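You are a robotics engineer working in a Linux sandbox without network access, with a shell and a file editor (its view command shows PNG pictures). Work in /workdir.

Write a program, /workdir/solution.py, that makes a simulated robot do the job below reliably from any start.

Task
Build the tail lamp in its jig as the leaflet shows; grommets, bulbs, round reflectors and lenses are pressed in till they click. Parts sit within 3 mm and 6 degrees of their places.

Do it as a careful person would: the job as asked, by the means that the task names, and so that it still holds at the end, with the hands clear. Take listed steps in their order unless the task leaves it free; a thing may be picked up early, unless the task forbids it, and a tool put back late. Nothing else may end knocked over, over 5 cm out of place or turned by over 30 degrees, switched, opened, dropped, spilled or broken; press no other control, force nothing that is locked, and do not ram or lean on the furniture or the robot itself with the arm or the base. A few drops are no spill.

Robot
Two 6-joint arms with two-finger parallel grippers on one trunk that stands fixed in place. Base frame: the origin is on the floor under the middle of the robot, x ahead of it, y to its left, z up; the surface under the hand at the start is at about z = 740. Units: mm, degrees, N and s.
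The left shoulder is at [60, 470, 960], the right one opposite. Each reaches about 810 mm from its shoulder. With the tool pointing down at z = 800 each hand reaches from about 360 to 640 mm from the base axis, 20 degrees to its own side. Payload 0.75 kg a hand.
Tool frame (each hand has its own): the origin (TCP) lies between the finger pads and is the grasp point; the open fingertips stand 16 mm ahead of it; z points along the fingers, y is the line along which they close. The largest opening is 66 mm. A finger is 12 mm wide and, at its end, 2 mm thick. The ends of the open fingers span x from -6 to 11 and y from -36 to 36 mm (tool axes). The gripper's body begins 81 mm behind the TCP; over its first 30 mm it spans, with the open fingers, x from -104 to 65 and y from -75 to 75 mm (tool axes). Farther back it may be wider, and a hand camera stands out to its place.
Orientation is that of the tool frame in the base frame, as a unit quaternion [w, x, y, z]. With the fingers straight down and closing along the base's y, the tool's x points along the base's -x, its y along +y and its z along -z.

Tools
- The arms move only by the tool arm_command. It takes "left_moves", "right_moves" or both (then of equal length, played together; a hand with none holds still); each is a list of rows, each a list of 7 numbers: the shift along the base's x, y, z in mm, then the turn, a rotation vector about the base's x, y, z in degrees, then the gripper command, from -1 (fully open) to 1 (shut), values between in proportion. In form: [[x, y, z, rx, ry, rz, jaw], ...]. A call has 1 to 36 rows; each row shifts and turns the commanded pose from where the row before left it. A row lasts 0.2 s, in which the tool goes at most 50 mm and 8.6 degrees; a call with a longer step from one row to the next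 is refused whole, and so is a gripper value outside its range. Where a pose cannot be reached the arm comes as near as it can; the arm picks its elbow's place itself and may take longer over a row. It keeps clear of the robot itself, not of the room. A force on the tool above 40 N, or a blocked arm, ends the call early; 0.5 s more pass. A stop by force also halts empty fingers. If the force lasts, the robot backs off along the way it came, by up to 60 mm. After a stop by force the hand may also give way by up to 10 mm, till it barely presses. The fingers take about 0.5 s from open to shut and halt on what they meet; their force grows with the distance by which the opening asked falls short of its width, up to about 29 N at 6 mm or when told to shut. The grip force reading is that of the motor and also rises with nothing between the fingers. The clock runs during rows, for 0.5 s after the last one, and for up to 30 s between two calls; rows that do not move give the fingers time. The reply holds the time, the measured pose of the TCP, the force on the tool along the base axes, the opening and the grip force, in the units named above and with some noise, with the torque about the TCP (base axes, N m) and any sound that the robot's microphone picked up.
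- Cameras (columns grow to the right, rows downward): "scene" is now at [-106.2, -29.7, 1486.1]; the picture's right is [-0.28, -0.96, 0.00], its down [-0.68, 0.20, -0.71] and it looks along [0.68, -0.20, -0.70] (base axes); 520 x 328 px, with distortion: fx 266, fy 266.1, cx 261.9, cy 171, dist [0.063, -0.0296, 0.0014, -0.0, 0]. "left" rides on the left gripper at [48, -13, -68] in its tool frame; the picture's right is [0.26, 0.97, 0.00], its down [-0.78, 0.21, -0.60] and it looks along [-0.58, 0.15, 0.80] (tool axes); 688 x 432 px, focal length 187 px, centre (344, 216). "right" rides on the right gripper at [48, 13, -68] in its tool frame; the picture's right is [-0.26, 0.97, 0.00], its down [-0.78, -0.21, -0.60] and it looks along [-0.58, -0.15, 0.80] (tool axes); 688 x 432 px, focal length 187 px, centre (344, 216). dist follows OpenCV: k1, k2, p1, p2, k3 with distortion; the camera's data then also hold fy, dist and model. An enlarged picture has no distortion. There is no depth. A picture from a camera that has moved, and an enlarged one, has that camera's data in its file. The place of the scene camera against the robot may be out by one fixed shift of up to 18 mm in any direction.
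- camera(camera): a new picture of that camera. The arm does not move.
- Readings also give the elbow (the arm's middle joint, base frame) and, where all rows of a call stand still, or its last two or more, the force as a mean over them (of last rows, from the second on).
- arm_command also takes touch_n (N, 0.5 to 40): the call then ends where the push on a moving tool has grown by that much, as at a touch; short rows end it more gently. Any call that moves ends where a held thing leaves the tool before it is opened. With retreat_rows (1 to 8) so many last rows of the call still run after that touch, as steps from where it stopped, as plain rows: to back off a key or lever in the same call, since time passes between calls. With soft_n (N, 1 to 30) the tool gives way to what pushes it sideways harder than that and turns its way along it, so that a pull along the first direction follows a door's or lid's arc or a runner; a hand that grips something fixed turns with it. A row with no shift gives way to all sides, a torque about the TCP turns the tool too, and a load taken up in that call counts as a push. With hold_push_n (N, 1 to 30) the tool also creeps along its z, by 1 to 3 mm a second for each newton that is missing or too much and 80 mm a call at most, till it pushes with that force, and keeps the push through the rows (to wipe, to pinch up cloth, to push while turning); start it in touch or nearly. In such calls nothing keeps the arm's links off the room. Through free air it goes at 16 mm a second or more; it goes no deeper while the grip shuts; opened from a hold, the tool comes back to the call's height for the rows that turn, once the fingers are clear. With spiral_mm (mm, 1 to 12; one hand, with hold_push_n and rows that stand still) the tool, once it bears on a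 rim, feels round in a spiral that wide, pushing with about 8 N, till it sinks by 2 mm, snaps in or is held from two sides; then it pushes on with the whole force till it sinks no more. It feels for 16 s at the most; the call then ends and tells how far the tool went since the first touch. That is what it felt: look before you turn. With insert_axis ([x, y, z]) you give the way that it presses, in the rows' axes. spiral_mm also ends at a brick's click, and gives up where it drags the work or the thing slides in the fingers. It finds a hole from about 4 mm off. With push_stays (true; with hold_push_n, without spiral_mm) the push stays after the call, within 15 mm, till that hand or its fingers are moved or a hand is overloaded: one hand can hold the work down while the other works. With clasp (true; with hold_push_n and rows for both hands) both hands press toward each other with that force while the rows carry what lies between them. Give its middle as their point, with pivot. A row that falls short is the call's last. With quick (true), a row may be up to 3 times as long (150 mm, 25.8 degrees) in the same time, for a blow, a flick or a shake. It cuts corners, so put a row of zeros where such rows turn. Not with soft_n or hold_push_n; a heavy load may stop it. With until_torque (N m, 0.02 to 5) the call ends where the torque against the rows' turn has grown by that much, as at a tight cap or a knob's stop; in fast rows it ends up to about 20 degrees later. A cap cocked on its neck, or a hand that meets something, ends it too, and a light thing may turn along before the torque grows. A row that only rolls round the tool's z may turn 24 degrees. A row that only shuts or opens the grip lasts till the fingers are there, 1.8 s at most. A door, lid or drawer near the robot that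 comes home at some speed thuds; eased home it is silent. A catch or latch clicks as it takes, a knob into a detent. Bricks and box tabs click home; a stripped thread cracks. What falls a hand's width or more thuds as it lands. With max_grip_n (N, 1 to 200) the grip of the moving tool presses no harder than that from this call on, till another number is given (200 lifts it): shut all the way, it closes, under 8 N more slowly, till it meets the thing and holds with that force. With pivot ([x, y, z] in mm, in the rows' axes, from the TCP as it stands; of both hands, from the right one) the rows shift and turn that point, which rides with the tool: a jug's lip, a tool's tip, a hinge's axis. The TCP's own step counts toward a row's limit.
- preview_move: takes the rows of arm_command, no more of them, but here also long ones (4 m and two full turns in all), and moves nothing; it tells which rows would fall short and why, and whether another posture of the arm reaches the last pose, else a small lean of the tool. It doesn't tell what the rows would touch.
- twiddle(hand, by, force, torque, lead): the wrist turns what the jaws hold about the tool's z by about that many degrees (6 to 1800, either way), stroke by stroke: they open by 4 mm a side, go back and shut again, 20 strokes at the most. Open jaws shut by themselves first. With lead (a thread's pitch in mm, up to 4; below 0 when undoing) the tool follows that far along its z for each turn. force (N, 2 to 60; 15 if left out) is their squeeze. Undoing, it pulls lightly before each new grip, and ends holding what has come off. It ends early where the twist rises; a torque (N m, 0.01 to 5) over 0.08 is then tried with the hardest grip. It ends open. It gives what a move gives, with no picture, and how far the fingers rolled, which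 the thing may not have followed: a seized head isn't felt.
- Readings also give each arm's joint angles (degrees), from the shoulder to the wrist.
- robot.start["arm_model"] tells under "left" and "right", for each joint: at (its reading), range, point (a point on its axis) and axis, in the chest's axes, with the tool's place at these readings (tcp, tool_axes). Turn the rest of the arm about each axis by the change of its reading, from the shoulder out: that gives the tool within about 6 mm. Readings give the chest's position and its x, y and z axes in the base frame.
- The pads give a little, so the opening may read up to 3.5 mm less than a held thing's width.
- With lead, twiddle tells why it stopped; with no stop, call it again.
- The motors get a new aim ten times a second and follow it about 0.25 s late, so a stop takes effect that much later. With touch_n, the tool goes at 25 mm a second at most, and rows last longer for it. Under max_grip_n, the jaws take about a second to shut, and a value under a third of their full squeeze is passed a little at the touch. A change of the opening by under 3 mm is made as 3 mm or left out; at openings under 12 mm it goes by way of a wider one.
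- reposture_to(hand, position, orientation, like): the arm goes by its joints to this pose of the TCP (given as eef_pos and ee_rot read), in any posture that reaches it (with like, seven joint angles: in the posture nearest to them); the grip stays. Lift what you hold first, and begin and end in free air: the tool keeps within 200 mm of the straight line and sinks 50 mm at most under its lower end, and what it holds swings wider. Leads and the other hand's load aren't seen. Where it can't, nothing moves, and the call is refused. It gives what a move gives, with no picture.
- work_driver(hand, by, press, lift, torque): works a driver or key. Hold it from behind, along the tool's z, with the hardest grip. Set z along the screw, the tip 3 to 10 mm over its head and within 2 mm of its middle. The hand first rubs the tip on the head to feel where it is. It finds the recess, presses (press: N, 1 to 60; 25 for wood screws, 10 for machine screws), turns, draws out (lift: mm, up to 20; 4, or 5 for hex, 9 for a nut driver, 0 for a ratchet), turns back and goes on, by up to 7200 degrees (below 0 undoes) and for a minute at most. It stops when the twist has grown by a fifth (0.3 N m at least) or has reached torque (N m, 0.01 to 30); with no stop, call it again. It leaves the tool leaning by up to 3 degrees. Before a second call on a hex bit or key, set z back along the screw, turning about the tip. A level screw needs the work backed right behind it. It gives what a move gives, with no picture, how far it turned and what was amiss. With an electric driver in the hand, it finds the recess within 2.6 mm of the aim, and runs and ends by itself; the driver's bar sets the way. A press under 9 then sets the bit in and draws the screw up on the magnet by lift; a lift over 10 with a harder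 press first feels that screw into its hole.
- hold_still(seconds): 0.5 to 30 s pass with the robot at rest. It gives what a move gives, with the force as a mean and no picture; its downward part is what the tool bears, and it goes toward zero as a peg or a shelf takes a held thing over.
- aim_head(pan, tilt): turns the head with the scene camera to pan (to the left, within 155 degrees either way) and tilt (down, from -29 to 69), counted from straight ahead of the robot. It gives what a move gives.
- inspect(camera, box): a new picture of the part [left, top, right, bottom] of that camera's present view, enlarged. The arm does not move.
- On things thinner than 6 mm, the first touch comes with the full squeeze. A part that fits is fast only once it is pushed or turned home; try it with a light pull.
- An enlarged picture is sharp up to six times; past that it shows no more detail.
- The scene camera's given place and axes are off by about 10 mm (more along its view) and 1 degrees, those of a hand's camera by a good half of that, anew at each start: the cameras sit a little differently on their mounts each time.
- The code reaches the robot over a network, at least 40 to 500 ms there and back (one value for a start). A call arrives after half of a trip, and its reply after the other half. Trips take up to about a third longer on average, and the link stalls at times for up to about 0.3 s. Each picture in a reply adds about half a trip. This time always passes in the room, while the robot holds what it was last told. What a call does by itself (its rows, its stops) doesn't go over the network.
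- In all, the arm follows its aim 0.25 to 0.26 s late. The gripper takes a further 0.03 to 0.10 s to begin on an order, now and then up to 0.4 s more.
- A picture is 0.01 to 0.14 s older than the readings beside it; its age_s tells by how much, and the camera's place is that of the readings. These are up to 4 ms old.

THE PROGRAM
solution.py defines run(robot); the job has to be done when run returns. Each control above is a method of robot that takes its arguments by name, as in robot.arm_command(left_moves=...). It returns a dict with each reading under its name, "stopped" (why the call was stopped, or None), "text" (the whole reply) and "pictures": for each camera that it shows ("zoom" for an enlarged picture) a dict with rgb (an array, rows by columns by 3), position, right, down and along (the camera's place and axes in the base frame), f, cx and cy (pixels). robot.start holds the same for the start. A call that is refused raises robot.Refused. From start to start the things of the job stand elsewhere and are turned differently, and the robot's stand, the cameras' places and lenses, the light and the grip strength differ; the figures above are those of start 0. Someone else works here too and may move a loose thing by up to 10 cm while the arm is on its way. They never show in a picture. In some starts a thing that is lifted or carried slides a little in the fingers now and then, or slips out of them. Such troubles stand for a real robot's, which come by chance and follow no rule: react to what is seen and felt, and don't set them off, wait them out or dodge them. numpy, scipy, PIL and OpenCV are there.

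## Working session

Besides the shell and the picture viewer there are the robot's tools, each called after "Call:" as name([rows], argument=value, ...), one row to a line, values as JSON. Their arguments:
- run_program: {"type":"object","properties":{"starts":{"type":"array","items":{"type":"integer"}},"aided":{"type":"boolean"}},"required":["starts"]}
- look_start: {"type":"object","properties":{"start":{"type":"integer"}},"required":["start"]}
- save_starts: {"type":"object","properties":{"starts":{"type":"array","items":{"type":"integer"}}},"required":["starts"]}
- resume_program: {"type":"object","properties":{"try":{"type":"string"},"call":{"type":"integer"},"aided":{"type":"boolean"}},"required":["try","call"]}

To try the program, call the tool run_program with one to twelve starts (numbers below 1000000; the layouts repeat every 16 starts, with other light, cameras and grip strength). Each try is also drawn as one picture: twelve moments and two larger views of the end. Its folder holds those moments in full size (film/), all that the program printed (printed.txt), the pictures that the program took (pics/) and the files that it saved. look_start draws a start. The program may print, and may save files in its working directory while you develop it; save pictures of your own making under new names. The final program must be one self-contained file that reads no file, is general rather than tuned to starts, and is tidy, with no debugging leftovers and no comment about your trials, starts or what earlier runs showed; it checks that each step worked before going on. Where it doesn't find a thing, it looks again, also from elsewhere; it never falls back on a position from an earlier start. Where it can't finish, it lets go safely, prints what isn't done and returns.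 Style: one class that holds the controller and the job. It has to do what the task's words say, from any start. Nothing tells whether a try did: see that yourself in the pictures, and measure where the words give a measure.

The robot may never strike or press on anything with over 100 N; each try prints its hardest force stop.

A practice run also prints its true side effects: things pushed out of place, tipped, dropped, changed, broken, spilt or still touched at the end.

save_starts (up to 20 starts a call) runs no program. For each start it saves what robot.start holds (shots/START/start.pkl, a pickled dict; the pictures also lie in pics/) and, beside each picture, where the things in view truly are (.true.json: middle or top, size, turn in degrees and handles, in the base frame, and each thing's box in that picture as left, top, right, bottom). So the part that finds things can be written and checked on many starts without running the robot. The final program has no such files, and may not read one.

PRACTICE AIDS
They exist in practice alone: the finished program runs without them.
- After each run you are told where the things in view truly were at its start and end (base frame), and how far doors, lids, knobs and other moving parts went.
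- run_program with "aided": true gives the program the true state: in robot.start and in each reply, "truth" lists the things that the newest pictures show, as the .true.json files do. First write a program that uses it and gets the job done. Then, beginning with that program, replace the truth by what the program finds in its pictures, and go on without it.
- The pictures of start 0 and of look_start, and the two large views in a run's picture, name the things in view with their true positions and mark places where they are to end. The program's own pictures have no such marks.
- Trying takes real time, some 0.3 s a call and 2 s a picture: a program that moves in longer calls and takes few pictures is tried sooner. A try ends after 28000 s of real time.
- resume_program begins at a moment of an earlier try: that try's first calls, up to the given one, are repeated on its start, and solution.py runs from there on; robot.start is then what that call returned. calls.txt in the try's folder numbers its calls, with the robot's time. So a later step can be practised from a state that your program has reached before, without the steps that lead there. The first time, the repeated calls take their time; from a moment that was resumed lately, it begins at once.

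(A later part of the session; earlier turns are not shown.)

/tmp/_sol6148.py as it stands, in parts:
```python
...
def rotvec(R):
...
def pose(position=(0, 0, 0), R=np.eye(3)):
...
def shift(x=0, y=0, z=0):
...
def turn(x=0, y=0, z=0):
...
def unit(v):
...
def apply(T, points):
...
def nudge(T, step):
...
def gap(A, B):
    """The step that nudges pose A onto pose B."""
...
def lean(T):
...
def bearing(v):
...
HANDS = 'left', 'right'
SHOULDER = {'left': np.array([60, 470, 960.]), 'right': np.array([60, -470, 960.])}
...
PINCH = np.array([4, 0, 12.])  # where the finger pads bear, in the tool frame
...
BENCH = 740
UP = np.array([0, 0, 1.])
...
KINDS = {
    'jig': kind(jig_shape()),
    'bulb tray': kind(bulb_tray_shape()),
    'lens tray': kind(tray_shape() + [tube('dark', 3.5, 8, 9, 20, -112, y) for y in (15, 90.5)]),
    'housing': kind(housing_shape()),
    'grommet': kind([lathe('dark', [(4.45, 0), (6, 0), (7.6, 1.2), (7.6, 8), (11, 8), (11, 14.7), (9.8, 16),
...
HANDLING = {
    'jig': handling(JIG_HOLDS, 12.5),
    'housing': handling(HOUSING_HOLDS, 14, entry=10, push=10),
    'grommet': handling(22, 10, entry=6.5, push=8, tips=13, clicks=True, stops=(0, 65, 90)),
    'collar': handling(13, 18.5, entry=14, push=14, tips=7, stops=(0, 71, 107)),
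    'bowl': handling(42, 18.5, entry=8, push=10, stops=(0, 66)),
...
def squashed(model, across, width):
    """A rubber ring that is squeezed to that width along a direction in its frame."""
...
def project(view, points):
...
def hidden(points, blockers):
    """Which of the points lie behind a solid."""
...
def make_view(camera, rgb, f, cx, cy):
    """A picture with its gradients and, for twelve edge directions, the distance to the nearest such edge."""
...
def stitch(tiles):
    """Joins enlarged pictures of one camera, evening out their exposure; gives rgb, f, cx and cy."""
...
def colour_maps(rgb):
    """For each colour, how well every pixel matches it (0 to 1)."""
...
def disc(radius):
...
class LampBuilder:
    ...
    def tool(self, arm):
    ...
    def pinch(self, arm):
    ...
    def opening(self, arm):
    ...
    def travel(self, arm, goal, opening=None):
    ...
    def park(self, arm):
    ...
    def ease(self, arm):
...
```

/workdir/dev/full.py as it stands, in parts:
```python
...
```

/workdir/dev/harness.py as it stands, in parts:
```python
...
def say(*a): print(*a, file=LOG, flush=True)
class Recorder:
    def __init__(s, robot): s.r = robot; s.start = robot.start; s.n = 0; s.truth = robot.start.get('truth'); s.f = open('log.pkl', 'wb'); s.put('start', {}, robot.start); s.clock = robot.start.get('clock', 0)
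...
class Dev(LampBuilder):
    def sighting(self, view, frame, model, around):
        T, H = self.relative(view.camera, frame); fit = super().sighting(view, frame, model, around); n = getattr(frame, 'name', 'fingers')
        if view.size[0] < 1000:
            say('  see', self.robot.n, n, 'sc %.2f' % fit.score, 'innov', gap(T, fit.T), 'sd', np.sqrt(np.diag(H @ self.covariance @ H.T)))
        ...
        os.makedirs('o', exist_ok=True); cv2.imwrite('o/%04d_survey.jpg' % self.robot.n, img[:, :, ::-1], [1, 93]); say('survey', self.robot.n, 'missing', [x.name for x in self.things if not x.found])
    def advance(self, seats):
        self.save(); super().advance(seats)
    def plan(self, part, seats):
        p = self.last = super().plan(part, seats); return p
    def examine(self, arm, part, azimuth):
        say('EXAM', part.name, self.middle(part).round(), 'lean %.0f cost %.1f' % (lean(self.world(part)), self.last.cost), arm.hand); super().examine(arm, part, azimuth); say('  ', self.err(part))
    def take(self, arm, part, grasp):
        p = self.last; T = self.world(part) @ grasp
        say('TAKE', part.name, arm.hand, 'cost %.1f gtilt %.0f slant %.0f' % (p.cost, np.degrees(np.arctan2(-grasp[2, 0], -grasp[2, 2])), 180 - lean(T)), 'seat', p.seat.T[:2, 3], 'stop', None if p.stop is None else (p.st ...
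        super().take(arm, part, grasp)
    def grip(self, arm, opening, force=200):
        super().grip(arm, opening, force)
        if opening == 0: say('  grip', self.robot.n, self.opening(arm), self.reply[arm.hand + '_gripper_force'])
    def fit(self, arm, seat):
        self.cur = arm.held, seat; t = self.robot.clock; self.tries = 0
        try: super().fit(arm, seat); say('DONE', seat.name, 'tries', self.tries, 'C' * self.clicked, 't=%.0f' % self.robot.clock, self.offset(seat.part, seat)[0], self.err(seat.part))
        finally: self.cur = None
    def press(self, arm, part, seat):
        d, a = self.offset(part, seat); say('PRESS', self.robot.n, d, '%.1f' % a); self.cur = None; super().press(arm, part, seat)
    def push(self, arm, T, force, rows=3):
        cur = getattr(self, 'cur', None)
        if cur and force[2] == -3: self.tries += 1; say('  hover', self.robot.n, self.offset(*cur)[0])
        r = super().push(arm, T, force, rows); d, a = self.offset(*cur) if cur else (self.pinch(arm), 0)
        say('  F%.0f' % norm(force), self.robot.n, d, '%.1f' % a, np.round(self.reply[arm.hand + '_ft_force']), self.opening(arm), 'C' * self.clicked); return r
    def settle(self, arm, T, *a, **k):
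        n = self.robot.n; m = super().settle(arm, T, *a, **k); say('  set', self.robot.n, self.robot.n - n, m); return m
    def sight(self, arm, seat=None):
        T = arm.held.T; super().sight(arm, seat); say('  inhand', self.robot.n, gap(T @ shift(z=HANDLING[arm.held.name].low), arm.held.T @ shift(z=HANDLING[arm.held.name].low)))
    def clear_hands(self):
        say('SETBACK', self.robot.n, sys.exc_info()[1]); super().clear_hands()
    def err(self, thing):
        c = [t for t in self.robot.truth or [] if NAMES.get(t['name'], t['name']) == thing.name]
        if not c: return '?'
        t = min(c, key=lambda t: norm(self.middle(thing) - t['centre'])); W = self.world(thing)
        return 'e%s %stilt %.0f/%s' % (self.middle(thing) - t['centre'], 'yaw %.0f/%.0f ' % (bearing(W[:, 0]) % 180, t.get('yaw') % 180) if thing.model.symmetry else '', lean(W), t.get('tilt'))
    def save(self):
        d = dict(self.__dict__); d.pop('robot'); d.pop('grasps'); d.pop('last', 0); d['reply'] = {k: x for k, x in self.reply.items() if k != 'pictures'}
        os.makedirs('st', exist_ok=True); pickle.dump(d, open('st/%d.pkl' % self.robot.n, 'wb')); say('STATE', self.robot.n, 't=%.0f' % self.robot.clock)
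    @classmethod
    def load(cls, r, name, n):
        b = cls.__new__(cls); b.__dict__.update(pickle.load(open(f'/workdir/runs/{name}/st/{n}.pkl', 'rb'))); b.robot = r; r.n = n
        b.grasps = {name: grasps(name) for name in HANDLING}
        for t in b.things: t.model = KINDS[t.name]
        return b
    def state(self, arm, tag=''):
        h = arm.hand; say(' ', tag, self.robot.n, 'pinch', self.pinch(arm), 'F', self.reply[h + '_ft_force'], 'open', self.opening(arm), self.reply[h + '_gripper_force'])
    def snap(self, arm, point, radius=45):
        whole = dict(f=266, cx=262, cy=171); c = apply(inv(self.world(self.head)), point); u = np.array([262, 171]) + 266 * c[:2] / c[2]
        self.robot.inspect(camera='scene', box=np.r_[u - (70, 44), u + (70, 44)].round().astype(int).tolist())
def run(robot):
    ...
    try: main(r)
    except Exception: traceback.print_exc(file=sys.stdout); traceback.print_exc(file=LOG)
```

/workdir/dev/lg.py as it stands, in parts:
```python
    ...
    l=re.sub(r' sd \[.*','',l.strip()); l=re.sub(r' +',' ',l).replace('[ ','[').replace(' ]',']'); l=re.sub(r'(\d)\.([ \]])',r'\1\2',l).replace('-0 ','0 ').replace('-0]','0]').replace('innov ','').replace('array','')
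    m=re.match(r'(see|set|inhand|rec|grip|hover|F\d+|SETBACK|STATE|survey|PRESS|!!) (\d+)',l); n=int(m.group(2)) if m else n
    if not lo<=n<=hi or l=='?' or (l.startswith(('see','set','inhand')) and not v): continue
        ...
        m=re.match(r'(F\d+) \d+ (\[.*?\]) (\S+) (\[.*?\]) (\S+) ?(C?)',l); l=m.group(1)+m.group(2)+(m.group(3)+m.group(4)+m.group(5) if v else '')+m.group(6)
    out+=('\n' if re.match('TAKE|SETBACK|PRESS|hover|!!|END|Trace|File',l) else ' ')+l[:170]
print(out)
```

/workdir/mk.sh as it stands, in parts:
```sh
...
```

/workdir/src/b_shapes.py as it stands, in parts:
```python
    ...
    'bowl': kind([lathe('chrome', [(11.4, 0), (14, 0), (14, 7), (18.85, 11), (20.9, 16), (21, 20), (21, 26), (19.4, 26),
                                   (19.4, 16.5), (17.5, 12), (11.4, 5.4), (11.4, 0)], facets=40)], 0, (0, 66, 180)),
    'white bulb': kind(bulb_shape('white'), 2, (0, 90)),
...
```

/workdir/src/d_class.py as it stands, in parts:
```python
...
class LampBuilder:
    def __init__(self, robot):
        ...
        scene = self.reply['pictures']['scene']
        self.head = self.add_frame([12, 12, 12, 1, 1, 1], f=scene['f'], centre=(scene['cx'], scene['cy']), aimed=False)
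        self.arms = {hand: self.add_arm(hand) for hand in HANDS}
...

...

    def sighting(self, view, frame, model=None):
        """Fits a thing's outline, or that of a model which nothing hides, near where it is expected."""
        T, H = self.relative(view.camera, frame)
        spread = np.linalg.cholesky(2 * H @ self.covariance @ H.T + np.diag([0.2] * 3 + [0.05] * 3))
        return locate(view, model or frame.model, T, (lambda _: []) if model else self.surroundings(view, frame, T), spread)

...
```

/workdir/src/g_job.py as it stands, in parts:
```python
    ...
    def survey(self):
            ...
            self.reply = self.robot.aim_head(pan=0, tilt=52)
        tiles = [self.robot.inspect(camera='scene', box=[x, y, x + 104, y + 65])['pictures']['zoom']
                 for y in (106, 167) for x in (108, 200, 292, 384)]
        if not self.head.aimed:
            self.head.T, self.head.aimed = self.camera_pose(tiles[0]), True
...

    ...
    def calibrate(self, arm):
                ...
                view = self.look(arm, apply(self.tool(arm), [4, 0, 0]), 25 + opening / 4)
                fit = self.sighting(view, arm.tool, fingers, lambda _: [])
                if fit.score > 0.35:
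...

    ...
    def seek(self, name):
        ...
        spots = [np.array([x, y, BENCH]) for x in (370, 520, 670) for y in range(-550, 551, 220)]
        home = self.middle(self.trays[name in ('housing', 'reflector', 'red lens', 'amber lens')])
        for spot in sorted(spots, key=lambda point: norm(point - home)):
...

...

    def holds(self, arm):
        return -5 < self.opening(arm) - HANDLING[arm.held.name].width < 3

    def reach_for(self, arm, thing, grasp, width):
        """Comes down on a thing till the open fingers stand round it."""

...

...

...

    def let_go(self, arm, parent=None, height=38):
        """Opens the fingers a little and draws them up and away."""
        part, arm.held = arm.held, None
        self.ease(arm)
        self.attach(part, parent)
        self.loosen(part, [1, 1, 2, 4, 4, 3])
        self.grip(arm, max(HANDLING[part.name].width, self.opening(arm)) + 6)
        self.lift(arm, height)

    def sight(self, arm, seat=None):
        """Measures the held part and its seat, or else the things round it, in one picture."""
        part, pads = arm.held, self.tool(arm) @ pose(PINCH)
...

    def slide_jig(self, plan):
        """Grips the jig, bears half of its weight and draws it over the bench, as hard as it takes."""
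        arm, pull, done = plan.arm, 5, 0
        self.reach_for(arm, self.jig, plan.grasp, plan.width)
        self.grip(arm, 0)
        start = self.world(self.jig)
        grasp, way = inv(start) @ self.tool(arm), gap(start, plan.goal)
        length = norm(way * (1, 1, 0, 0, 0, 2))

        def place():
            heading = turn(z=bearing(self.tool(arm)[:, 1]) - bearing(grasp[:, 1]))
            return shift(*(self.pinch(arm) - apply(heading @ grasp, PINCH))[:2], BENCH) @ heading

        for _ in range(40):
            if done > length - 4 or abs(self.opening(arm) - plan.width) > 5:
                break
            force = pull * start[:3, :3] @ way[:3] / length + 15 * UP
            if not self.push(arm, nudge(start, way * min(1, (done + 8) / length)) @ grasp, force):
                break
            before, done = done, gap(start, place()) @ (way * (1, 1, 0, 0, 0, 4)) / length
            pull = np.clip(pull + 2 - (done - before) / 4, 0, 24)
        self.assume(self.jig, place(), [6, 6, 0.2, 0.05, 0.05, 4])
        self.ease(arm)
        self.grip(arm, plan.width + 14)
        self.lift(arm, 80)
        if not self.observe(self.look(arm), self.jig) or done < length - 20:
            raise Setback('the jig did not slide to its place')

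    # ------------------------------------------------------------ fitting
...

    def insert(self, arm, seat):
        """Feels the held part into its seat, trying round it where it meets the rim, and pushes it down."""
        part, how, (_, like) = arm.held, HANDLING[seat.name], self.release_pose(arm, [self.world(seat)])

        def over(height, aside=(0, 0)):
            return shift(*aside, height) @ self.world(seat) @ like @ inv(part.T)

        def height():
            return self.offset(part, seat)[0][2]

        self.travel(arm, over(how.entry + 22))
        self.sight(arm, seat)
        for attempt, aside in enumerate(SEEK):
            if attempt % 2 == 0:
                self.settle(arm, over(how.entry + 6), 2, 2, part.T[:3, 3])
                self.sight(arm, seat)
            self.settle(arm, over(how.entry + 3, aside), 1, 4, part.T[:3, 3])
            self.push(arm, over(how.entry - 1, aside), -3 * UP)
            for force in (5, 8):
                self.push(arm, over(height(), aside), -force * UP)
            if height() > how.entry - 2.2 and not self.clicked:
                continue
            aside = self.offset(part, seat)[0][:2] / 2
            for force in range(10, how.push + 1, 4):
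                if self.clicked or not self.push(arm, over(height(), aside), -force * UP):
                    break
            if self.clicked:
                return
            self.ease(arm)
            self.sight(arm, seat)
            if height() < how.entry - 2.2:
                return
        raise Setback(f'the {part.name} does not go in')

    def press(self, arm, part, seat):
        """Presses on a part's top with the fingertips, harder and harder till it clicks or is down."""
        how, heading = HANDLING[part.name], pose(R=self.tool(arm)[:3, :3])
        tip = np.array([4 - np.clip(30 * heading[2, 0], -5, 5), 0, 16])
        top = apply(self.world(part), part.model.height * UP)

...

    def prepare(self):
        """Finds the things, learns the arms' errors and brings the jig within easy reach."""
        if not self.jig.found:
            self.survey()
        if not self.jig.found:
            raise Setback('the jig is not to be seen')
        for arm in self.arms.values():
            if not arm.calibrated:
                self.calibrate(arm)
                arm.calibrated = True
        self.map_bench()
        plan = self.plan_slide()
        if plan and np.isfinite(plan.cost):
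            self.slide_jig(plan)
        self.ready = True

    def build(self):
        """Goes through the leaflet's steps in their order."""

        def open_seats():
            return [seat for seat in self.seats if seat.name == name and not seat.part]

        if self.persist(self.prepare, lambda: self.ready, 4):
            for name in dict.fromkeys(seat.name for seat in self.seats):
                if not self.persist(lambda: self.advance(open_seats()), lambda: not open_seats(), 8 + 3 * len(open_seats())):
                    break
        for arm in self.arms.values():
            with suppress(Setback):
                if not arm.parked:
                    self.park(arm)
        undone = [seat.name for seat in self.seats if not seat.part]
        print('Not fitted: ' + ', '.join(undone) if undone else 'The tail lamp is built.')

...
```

View /tmp/m.png

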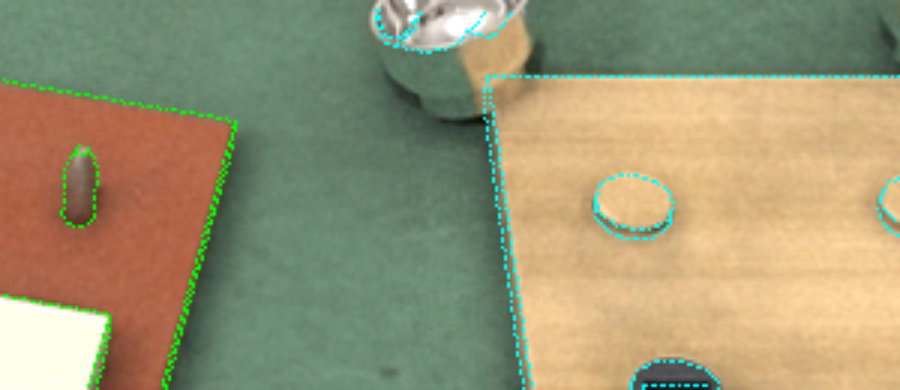

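```bash
cd /workdir && cat > /tmp/e4.py <<'EOF'
exec(open('/workdir/dev/ed.py').read())
sub('b_shapes',"facets=40)], 0, (0, 66, 180)),","facets=40)], 0, (0, 21, 66, 180)),")
sub('g_job',
"""        tiles = [self.robot.inspect(camera='scene', box=[x, y, x + 104, y + 65])['pictures']['zoom']
                 for y in (106, 167) for x in (108, 200, 292, 384)]
""","""        tiles = [self.enlarge((u, v)) for v in (-0.135, 0.135) for u in (-0.57, -0.155, 0.26, 0.675)]
""",
"fit = self.sighting(view, arm.tool, fingers, lambda _: [])","fit = self.sighting(view, arm.tool, fingers)",
"home = self.middle(self.trays[name in ('housing', 'reflector', 'red lens', 'amber lens')])","home = self.middle(self.tray(name))",
)
redef('d_class','''
    def enlarge(self, slopes):
        """An enlarged picture from the head camera, round the ray that has these slopes to the right and down."""
        reach = self.head.f * np.array([0.23, 0.145])
        centre = (self.head.size / 2 + self.head.f * np.array(slopes) + (2, 7)).clip(reach, self.head.size - reach)
        box = np.r_[centre - reach, centre + reach].round().astype(int).tolist()
        return self.robot.inspect(camera='scene', box=box)['pictures']['zoom']

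    def glance(self, point):
        at = apply(inv(self.world(self.head)), point)
        return make_view(self.head, *stitch([self.enlarge(at[:2] / at[2])]))
''','glance')
sub('d_class',"(self.head.size / 2 + self.head.f * np.array(slopes) + (2, 7))","(self.head.centre + self.head.f * np.array(slopes))",
"f=scene['f'], centre=(scene['cx'], scene['cy']), aimed=False)","""f=scene['f'], centre=np.array([scene['cx'], scene['cy']]),
                                   size=np.array(scene['rgb'].shape[1::-1]), aimed=False)""")
redef('g_job','''
    def examine(self, arm, part, azimuth):
        """Looks at a loose part from the side and finds out just how it lies; an odd pose needs a second view to agree."""
        centre, options, seen = self.middle(part), [], False
        for cost, T in self.viewpoints(arm, centre, azimuth, 165 + part.model.radius / 2, [(20, 42), (5, 50), (5, 65)]):
            eye = inv(T @ arm.camera.T)
            covered = hidden(apply(eye @ self.world(part), part.model.points[::7]),
                             [(thing.model.shape, eye @ self.world(thing)) for thing in self.known(part)])
            options.append((cost + 4 * covered.mean(), T))
        for attempt in range(3):
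            self.view_from(arm, options)
            options = [(cost - min(norm(gap(T, self.tool(arm))), 110) / 40, T) for cost, T in options]
            view = self.look(arm, self.middle(part), part.model.radius + 25)
            self.orient(view, part)
            if part.model.radius > 40:
                if self.observe(view, part, 0.4, [6, 6, 1, 1, 1, 6]):
                    return
            else:
                view.colours, T = colour_maps(view.rgb), self.relative(arm.camera, part)[0]
                self.unexplained(view, part.model.colour, part)
                fit = self.recognise(view, part, project(view, apply(T, part.model.shape[0].centre)))
                known = self.judge(view, part, self.world(part), self.surroundings(view, part, T))
                if seen and known.merit > fit.merit - 0.08 and self.observe(view, part, 0.35, [1, 1, 4, 4, 4, 4]):
                    return self.respin(view, part)
                fit = max(fit, known, key=lambda option: option.merit)
                if fit.score > 0.35 and fit.merit > 0.3:
                    self.adopt(view, part, fit)
                    seen = True
                    if lean(fit.world) < 8 and fit.score > 0.6 and not self.on_lamp(part):
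                        return
            if attempt and not seen:
                self.miss(part)
''')
redef('g_job','''
    def holds(self, arm):
        return -5 < self.opening(arm) - arm.width < 3
''')
redef('g_job','''
    def seize(self, plan):
        """Comes down on a thing till the open fingers stand round it, and shuts them."""
        arm, thing = plan.arm, plan.part

        def above(height):
            T = self.world(thing) @ plan.grasp
            return pose(height * unit(UP - T[2, 1] * T[:3, 1])) @ T

        top = apply(self.world(thing), thing.model.points)[:, 2].max() - apply(above(0), PINCH)[2]
        self.travel(arm, above(top + 28), 66)
        self.loosen(thing, [0.5, 0.5, 0, 0, 0, 0.5])
        view = self.look(arm, self.middle(thing), thing.model.radius + 10)
        if not self.observe(view, thing, 0.35, [6, 6, 1.5 * (thing is not self.jig), 0, 0, 8]):
            self.miss(thing)
        self.respin(view, thing)
        arm.jaw, arm.width = min(plan.width + 9, 66), plan.width
        self.settle(arm, above(top + 9), 2, 3)
        if norm(self.settle(arm, above(0), 1.4, 4, weights=(0.8, 1.4, 1))) > 4:
            raise Setback(f'the fingers did not get round the {thing.name}')
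        self.grip(arm, 0, 16 if thing.name == 'grommet' else 200)
''','reach_for')
redef('g_job','''
    def take(self, plan):
        """Grips a part and checks by their opening that the fingers have it; they centre it between them."""
        arm, part, hold = plan.arm, plan.part, apply(plan.grasp, PINCH)
        self.seize(plan)
        arm.held, arm.origin, part.votes = part, self.world(part), 0.6 * part.votes
        self.attach(part, arm.tool)
        if not self.holds(arm):
            raise Setback(f'the fingers did not close on the {part.name}')
        self.loosen(part, [0.7, 1.5, 0.5, 3, 2, 3], self.tool(arm) @ pose(PINCH))
        across = np.r_[part.T[1, :3], np.radians(np.cross(hold, part.T[1, :3]))] / 0.25
        self.fuse(arm.tool, part, shift(y=-0.15 - apply(part.T, hold)[1]) @ part.T, np.outer(across, across))
        if part.name == 'grommet':
            part.model = squashed(part.model, part.T[1, :3], self.opening(arm) + 1.25)

    def is_latched(self, arm, seat):
        """Tries a gripped part with a light pull: if it is latched, the housing comes up with it."""
        start, spot = self.tool(arm), self.world(seat)[:3, 3]
        self.observe(self.look(arm, spot, 70), self.housing)
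        self.settle(arm, shift(z=6) @ start, 1.5, 3)
        view, before, spot = self.look(arm, spot, 70), self.covariance.copy(), self.world(seat)[:3, 3]
        self.loosen(self.housing, [0, 0, 4, 2, 2, 0], pose(spot))
        lifted, self.covariance = self.world(arm.camera) @ self.sighting(view, self.housing).T @ seat.T, before
        latched = lifted[2, 3] - spot[2] > (self.tool(arm)[2, 3] - start[2, 3]) / 2 - 0.5
        if latched:
            self.push(arm, start, -4 * UP)
            self.loosen(self.housing, [0.7, 0.7, 0.3, 0.2, 0.2, 0.4])
        return latched
''')
redef('g_job','''
    def let_go(self, arm, parent=None, height=38):
        """Opens the fingers a little and draws them up and away."""
        part, arm.held = arm.held, None
        part.model = KINDS[part.name]
        self.ease(arm)
        self.attach(part, parent)
        self.loosen(part, [1, 1, 2, 4, 4, 3])
        self.grip(arm, max(arm.width, self.opening(arm)) + 6)
        self.lift(arm, height)
''')
redef('g_job','''
    def sight(self, arm, seat=None):
        """Measures the held part and its seat, or else the things round it, in one picture."""
        part, pads = arm.held, self.tool(arm) @ pose(PINCH)
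        if not self.holds(arm):
            raise Setback(f'the {part.name} has slipped out')
        aim = (self.middle(part) + self.world(seat or part)[:3, 3]) / 2
        view = self.look(arm, aim, part.model.radius + 22)
        self.loosen(part, [0.3, 0.1, 0.3, 0.5, 2, 0.5], pads)
        if not self.observe(view, part, 0.3, [4, 0.5, 4, 3, 12, 3], pads):
            raise Setback(f'the {part.name} has turned in the fingers')
        if seat:
            self.loosen(seat.parent, [0.3, 0.3, 0, 0, 0, 0.15])
            if not self.observe(view, seat.parent, 0.3, [4, 4, 0.5, 0, 0, 2]) and seat.parent is self.housing:
                raise Setback('the housing is not where it was seen')
            if part is self.housing:
                overhead = self.glance(self.middle(part))
                self.observe(overhead, self.jig, 0.25)
                self.observe(overhead, part, 0.25)
        else:
            self.orient(view)
        return view
''')
redef('g_job','''
    def slide_jig(self, plan):
        """Grips the jig, bears half of its weight and draws it over the bench, as hard as it takes."""
        arm, pull, done = plan.arm, 0, 0
        self.seize(plan)
        start = self.world(self.jig)
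        grasp, way = inv(start) @ self.tool(arm), gap(start, plan.goal)
        length = norm(way * (1, 1, 0, 0, 0, 2))

        def place():
            heading = turn(z=bearing(self.tool(arm)[:, 1]) - bearing(grasp[:, 1]))
            return shift(*(self.pinch(arm) - apply(heading @ grasp, PINCH))[:2], BENCH) @ heading

        for _ in range(45):
            if done > length - 4 or not self.holds(arm):
                break
            force = pull * start[:3, :3] @ way[:3] / length + 15 * UP
            if not self.push(arm, nudge(start, way * min(1, (done + 8) / length)) @ grasp, force):
                break
            before, done = done, gap(start, place()) @ (way * (1, 1, 0, 0, 0, 4)) / length
            pull = np.clip(pull + 1.5 - (done - before) / 5, 0, 24)
        self.assume(self.jig, place(), [6, 6, 0.2, 0.05, 0.05, 4])
        self.ease(arm)
        self.grip(arm, plan.width + 14)
        self.lift(arm, 80)
        if not self.observe(self.look(arm), self.jig) or done < length - 20:
            raise Setback('the jig did not slide to its place')
''')
redef('g_job','''
    def insert(self, arm, seat):
        """Feels the held part into its seat, trying round it where it meets the rim, and pushes it down."""
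        part, how, (_, like) = arm.held, HANDLING[seat.name], self.release_pose(arm, [self.world(seat)])

        def over(height, aside=(0, 0, 0)):
            twist = turn(z=aside[2] * 140 / part.model.radius * bool(part.model.symmetry))
            return shift(*aside[:2], height) @ self.world(seat) @ twist @ like @ inv(part.T)

        def height():
            return self.offset(part, seat)[0][2]

        self.travel(arm, over(how.entry + 22))
        self.respin(self.sight(arm, seat), part)
        like = self.release_pose(arm, [self.world(seat)])[1]
        if norm(rotvec(inv(over(0)) @ self.tool(arm))) > 25:
            self.travel(arm, over(how.entry + 22))
        for attempt, aside in enumerate(SEEK):
            if attempt % 2 == 0:
                self.settle(arm, over(how.entry + 6), 2, 2, part.T[:3, 3])
                self.sight(arm, seat)
            self.settle(arm, over(how.entry + 3, aside), 1, 4, part.T[:3, 3])
            self.push(arm, over(how.entry - 1, aside), -3 * UP)
            for force in (5, 8):
                self.push(arm, over(height(), aside), -force * UP)
            if height() > how.entry - 2.2 and not self.clicked:
                continue
            aside = *self.offset(part, seat)[0][:2] / 2, aside[2]
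            for force in range(10, 1 + (how.push if lean(self.tool(arm)) > 152 else min(how.push, 10)), 4):
                if self.clicked or not self.push(arm, over(height(), aside), -force * UP):
                    break
            if self.clicked:
                return
            self.ease(arm)
            self.sight(arm, seat)
            if height() < how.entry - 2.2:
                return
        raise Setback(f'the {part.name} does not go in')
''')
redef('g_job','''
    def press(self, part):
        """Presses on a part's top with the fingertips, harder and harder till it clicks or is down."""
        how, top = HANDLING[part.name], apply(self.world(part), part.model.height * UP)
        stances = [(turn(z=azimuth) @ turn(y=180 - tilt), np.array([4 + np.clip(tilt / 2, -5, 5), 0, 16]))
                   for azimuth in range(0, 360, 10) for tilt in range(-10, 46, 5)]
        tools = np.array([pose(top + 6 * UP) @ heading @ pose(-tip) for heading, tip in stances])
        costs = self.pose_costs(self.relief(part), tools, how.tips, 9) + ((180 - lean(tools)) / 15) ** 2
        costs += [norm(rotvec(inv(self.tool(arm)) @ tools), axis=1) / 60 + 4 * arm.parked for arm in self.arms.values()]
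        hand, best = np.unravel_index(costs.argmin(), costs.shape)
        arm, (heading, tip) = self.arms[HANDS[hand]], stances[best]

        def over(z):
            return shift(*top[:2], z) @ heading @ pose(-tip)

        if np.isinf(costs.min()):
            raise Setback(f'no hand can press on the {part.name}')
        self.travel(arm, over(top[2] + 15), how.tips)
        self.grip(arm, how.tips)
        self.observe(self.look(arm, top, 60), self.housing)
        top = apply(self.world(part), part.model.height * UP)
        self.settle(arm, over(top[2] + 5), 1.2, 4, tip)
        self.push(arm, over(top[2]), -4 * UP)
        for force in (10, 16, 22, 26, 30, 34) if how.clicks else (8, 12, 14):
            if self.clicked or not self.push(arm, over(apply(self.tool(arm), tip)[2]), -force * UP):
                break
        self.ease(arm)
        self.lift(arm, 25)
        return arm
''')
redef('g_job','''
    def is_home(self, part, seat):
        shifted, turned = self.offset(part, seat)
        return norm(shifted) < 2.5 and turned < min(6, 250 / part.model.radius)

    def fit(self, arm, seat):
        """Puts the held part into its seat, presses it till it clicks and looks whether it is home."""
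        part, how, self.clicked = arm.held, HANDLING[seat.name], False
        self.insert(arm, seat)
        self.let_go(arm, seat.parent, 30)
        try:
            for presses in range(3):
                view = self.look(arm, self.middle(part), part.model.radius + 30)
                self.observe(view, seat.parent, 0.3, [3, 3, 2, 1, 1, 2] * (seat.parent is self.housing))
                self.assume(part, seat.T, [0.5, 0.5, 3, 1.5, 1.5, 1], seat.parent)
                seen = self.observe(view, part, 0.3, [3, 3, 4, 10, 10, 3])
                if self.clicked if how.clicks else seen and self.is_home(part, seat):
                    return self.record(part, seat)
                shifted = self.offset(part, seat)[0]
                if not seen or presses == 2 or not how.tips or shifted[2] > how.entry or norm(shifted[:2]) > 4:
                    raise Setback(f'the {part.name} is not home')
                arm = self.press(part)
        finally:
            if not part.seat:
                self.attach(part, None)

    def record(self, part, seat):
        """Notes a part as fitted; should the housing have left its place meanwhile, that is to be done again."""
        part.seat, seat.part, nest = seat, part, self.seats[0]
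        self.attach(part, seat.parent)
        if HANDLING[part.name].clicks:
            self.assume(part, seat.T, np.full(6, 0.3), seat.parent)
        if norm(self.offset(self.housing, nest)[0]) > 4:
            self.housing.seat = nest.part = None
            self.attach(self.housing, None)
''','fit')
redef('g_job','''
    def handle(self, plan, seats):
        """Looks closely at a part, takes it, and fits it or puts it down elsewhere."""
        part, centre = plan.part, self.middle(plan.part)
        if np.isfinite(plan.cost):
            self.examine(plan.arm, part, bearing((self.world(part) @ plan.grasp)[:, 1]) - 90)
        else:
            hand = 'left' if centre[1] > 0 else 'right'
            self.examine(self.arms[hand], part, bearing(centre - SHOULDER[hand]))
        under = next((seat for seat in seats if norm(self.offset(part, seat)[0]) < 7), None)
        if under and not HANDLING[part.name].clicks and self.is_home(part, under):
            return self.record(part, under)
        plan = self.plan(part, seats)
        if np.isinf(plan.cost):
            raise Setback(f'there is no way to take the {part.name}')
        self.take(plan)
        if under and HANDLING[part.name].clicks and self.is_latched(plan.arm, under):
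            self.let_go(plan.arm, self.housing)
            return self.record(part, under)
        self.lift(plan.arm)
        if part.name.endswith('bulb'):
            self.respin(self.sight(plan.arm), part)
        if plan.stop is None:
            self.fit(plan.arm, plan.seat)
        else:
            self.put_down(plan.arm, [plan.stop])

    def open_seats(self):
        """The empty seats of the leaflet's first unfinished step."""
        empty = [seat for seat in self.seats if not seat.part]
        return [seat for seat in empty if seat.name == empty[0].name]

    def advance(self):
        """Handles the part that is easiest to bring to one of the open seats."""
        seats = self.open_seats()
        if not self.loose(seats[0].name):
            self.seek(seats[0].name)
        plans = [self.plan(part, seats) for part in self.loose(seats[0].name)]
        self.handle(min(plans, key=lambda plan: plan.cost - 50 * self.on_lamp(plan.part)), seats)
''','advance')
redef('g_job','''
    def clear_hands(self):
        """After a setback: sets down what a hand still holds and draws the hands up."""
        for arm in self.arms.values():
            part = arm.held
            if part and self.holds(arm):
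                with suppress(Setback):
                    self.lift(arm)
                    rests = part.model.rests
                    tilts = {*HANDLING[part.name].stops, rests[abs(rests - lean(arm.origin)).argmin()]}
                    self.put_down(arm, self.resting_places(self.relief(part), part, tilts) or [arm.origin])
            with suppress(Setback):
                if arm.held:
                    self.let_go(arm)
                    part.found = False
                elif not arm.parked:
                    self.lift(arm)
''')
redef('g_job','''
    def prepare(self):
        """Finds the things and learns the arms' errors."""
        if not self.jig.found:
            self.survey()
        if not self.jig.found:
            raise Setback('the jig is not to be seen')
        for arm in self.arms.values():
            if not arm.calibrated:
                self.calibrate(arm)
                arm.calibrated = True
        self.map_bench()

    def place_jig(self):
        """Brings the jig within easy reach of both arms, after moving what lies in its way."""
        plan = self.plan_slide()
        if not plan:
            self.jig_placed = True
        elif plan.in_way:
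            cv2.fillConvexPoly(self.lane, cv2.convexHull((plan.track - GRID).reshape(-1, 2)[:, ::-1].astype('i4')), 1)
            self.lane = cv2.dilate(self.lane, disc(15))
            self.handle(self.plan(plan.in_way[0], []), [])
        else:
            self.slide_jig(plan)
''')
redef('g_job','''
    def build(self):
        """Goes through the leaflet's steps in their order."""
        if self.persist(self.prepare, lambda: all(arm.calibrated for arm in self.arms.values()), 4):
            self.persist(self.place_jig, lambda: self.jig_placed, 6)
            self.lane[:] = 0
            for count in range(len(self.seats)):
                if not self.persist(self.advance, lambda: sum(bool(seat.part) for seat in self.seats) > count, 12):
                    break
        for arm in self.arms.values():
            with suppress(Setback):
                if not arm.parked:
                    self.park(arm)
        undone = [seat.name for seat in self.seats if not seat.part]
        print('Not fitted: ' + ', '.join(undone) if undone else 'The tail lamp is built.')
''')
H='/workdir/dev/harness.py'
sub(H,"""    def sighting(self, view, frame, model, around):
        T, H = self.relative(view.camera, frame); fit = super().sighting(view, frame, model, around); n = getattr(frame, 'name', 'fingers')
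""","""    def sighting(self, view, frame, model=None):
        T, H = self.relative(view.camera, frame); fit = super().sighting(view, frame, model); n = getattr(frame, 'name', 'fingers')
        around = (lambda _: []) if model else self.surroundings(view, frame, T); model = model or frame.model
""",
"""    def advance(self, seats):
        self.save(); super().advance(seats)
""","""    def advance(self):
        self.save()
        if self.robot.clock > TMAX or getattr(self, 'setbacks', 0) > SMAX: raise Quit()
        super().advance()
    def place_jig(self):
        self.save(); super().place_jig()
    def slide_jig(self, p):
        say('SLIDE', p.arm.hand, self.world(self.jig)[:2, 3], round(bearing(self.world(self.jig)[:, 0])), '->', p.goal[:2, 3], round(bearing(p.goal[:, 0]))); super().slide_jig(p); say('SLID', self.world(self.jig)[:2, 3], round(bearing(self.world(self.jig)[:, 0])))
    def respin(self, view, part):
        T = part.T; super().respin(view, part)
        if part.name.endswith('bulb') and view.camera is not self.head: say('  spin', self.robot.n, '%.0f' % ((gap(T, part.T)[5] + 90) % 180 - 90), 'margin %.1f' % (part.votes[0] - part.votes[5:56].max()), self.err(part).split(']')[-1])
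    def is_latched(self, arm, seat):
        r = super().is_latched(arm, seat); say('TUG', self.robot.n, r); return r
""",
"""    def take(self, arm, part, grasp):
        p = self.last; T = self.world(part) @ grasp
""","""    def take(self, p):
        arm, part, grasp = p.arm, p.part, p.grasp; T = self.world(part) @ grasp
""",
"'cost %.1f gtilt %.0f slant %.0f' % (p.cost, np","'w%.0f cost %.1f gtilt %.0f slant %.0f' % (p.width, p.cost, np",
"'seat', p.seat.T[:2, 3],","'seat', p.seat and p.seat.T[:2, 3],",
"super().take(arm, part, grasp)","super().take(p)",
"""    def press(self, arm, part, seat):
        d, a = self.offset(part, seat); say('PRESS', self.robot.n, d, '%.1f' % a); self.cur = None; super().press(arm, part, seat)""",
"""    def press(self, part):
        d, a = self.offset(part, self.curseat); say('PRESS', self.robot.n, d, '%.1f' % a); self.cur = None; arm = super().press(part); say('  slant %.0f' % (180 - lean(self.tool(arm))), arm.hand); return arm""",
"self.cur = arm.held, seat; t","self.cur = arm.held, seat; self.curseat = seat; t",
"T = arm.held.T; super().sight(arm, seat); say(","T = arm.held.T; v = super().sight(arm, seat); say(",
"arm.held.T @ shift(z=HANDLING[arm.held.name].low)))","arm.held.T @ shift(z=HANDLING[arm.held.name].low))); return v",
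"say('SETBACK', self.robot.n, sys.exc_info()[1]);","say('SETBACK', self.robot.n, sys.exc_info()[1]); self.setbacks = getattr(self, 'setbacks', 0) + 1;",
"class Recorder:","TMAX, SMAX = 2200, 5\nclass Quit(Exception): pass\nclass Recorder:",
"""        whole = dict(f=266, cx=262, cy=171); c = apply(inv(self.world(self.head)), point); u = np.array([262, 171]) + 266 * c[:2] / c[2]
        self.robot.inspect(camera='scene', box=np.r_[u - (70, 44), u + (70, 44)].round().astype(int).tolist())""","        self.glance(point)",
"    except Exception: traceback","    except Quit: say('END quit')\n    except Exception: traceback")
sub('/workdir/dev/lg.py',"|PRESS|!!) (","|PRESS|!!|spin|TUG) (","'TAKE|SETBACK|","'TAKE|SLIDE|TUG|NOTE|SETBACK|")
EOF
python3 /tmp/e4.py && ./mk.sh dev/full.py && python3 - <<'EOF'
exec(open('dev/base.py').read())
# check the tip sign against the old formula
for tilt in (-10,0,10,30):
    h=turn(z=40)@turn(y=180-tilt); print(tilt,4-np.clip(30*h[2,0],-5,5),4+np.clip(tilt/2,-5,5))
L=readlog('023_start2'); print([t for t in L[-1][2]['truth'] if 'lens' in t['name'] or 'hous' in t['name']])
EOF
```

```text
1998 solution.py
-10 -1.0 -1.0
0 4.0000000000000036 4.0
10 9.0 9.0
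30 9.0 9.0
[{'name': 'lamp housing', 'centre': [394.0, -64.0, 777.0], 'size': [248.0, 144.0, 30.0], 'yaw': -3.0, 'tilt': 0, 'foot_top_z': [762.0, 792.0]}, {'name': 'amber lens', 'centre': [487.0, -60.0, 803.0], 'size': [58.0, 56.0, 36.0], 'yaw': 177.0, 'tilt': 0, 'foot_top_z': [785.0, 821.0]}, {'name': 'red lens', 'centre': [395.0, -54.0, 803.0], 'size': [116.0, 56.0, 36.0], 'yaw': -3.0, 'tilt': 0, 'foot_top_z': [785.0, 821.0]}, {'name': 'amber lens', 'centre': [303.0, -49.0, 803.0], 'size': [58.0, 56.0, 36.0], 'yaw': -3.0, 'tilt': 0, 'foot_top_z': [785.0, 821.0]}]
```

```bash
cd /workdir && cat > dev/x7.py <<'EOF'
def lenses(r):
    T=r.truth or []; h=[t for t in T if 'housing' in t['name']]
    say('NOTE',[(t['centre'],t['yaw']) for t in T if t['name']=='amber lens'],'housing yaw',[t['yaw'] for t in h])
class X(Dev):
    def advance(self):
        self.seats=[s for s in self.seats if s.name in WANT]
        try: super().advance()
        finally:
            if self.last.part.name=='amber lens': lenses(self.robot)
        if all(s.part for s in self.seats): raise Quit()
WANT=('housing','reflector','amber lens')
def main(r):
    global TMAX; TMAX=1100
    lenses(r); b=X(r)
    try: b.build()
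    finally: b.save(); b.snap(None,b.middle(b.housing)); lenses(r)
EOF
./mk.sh dev/x7.py
```

```text
2012 solution.py
```

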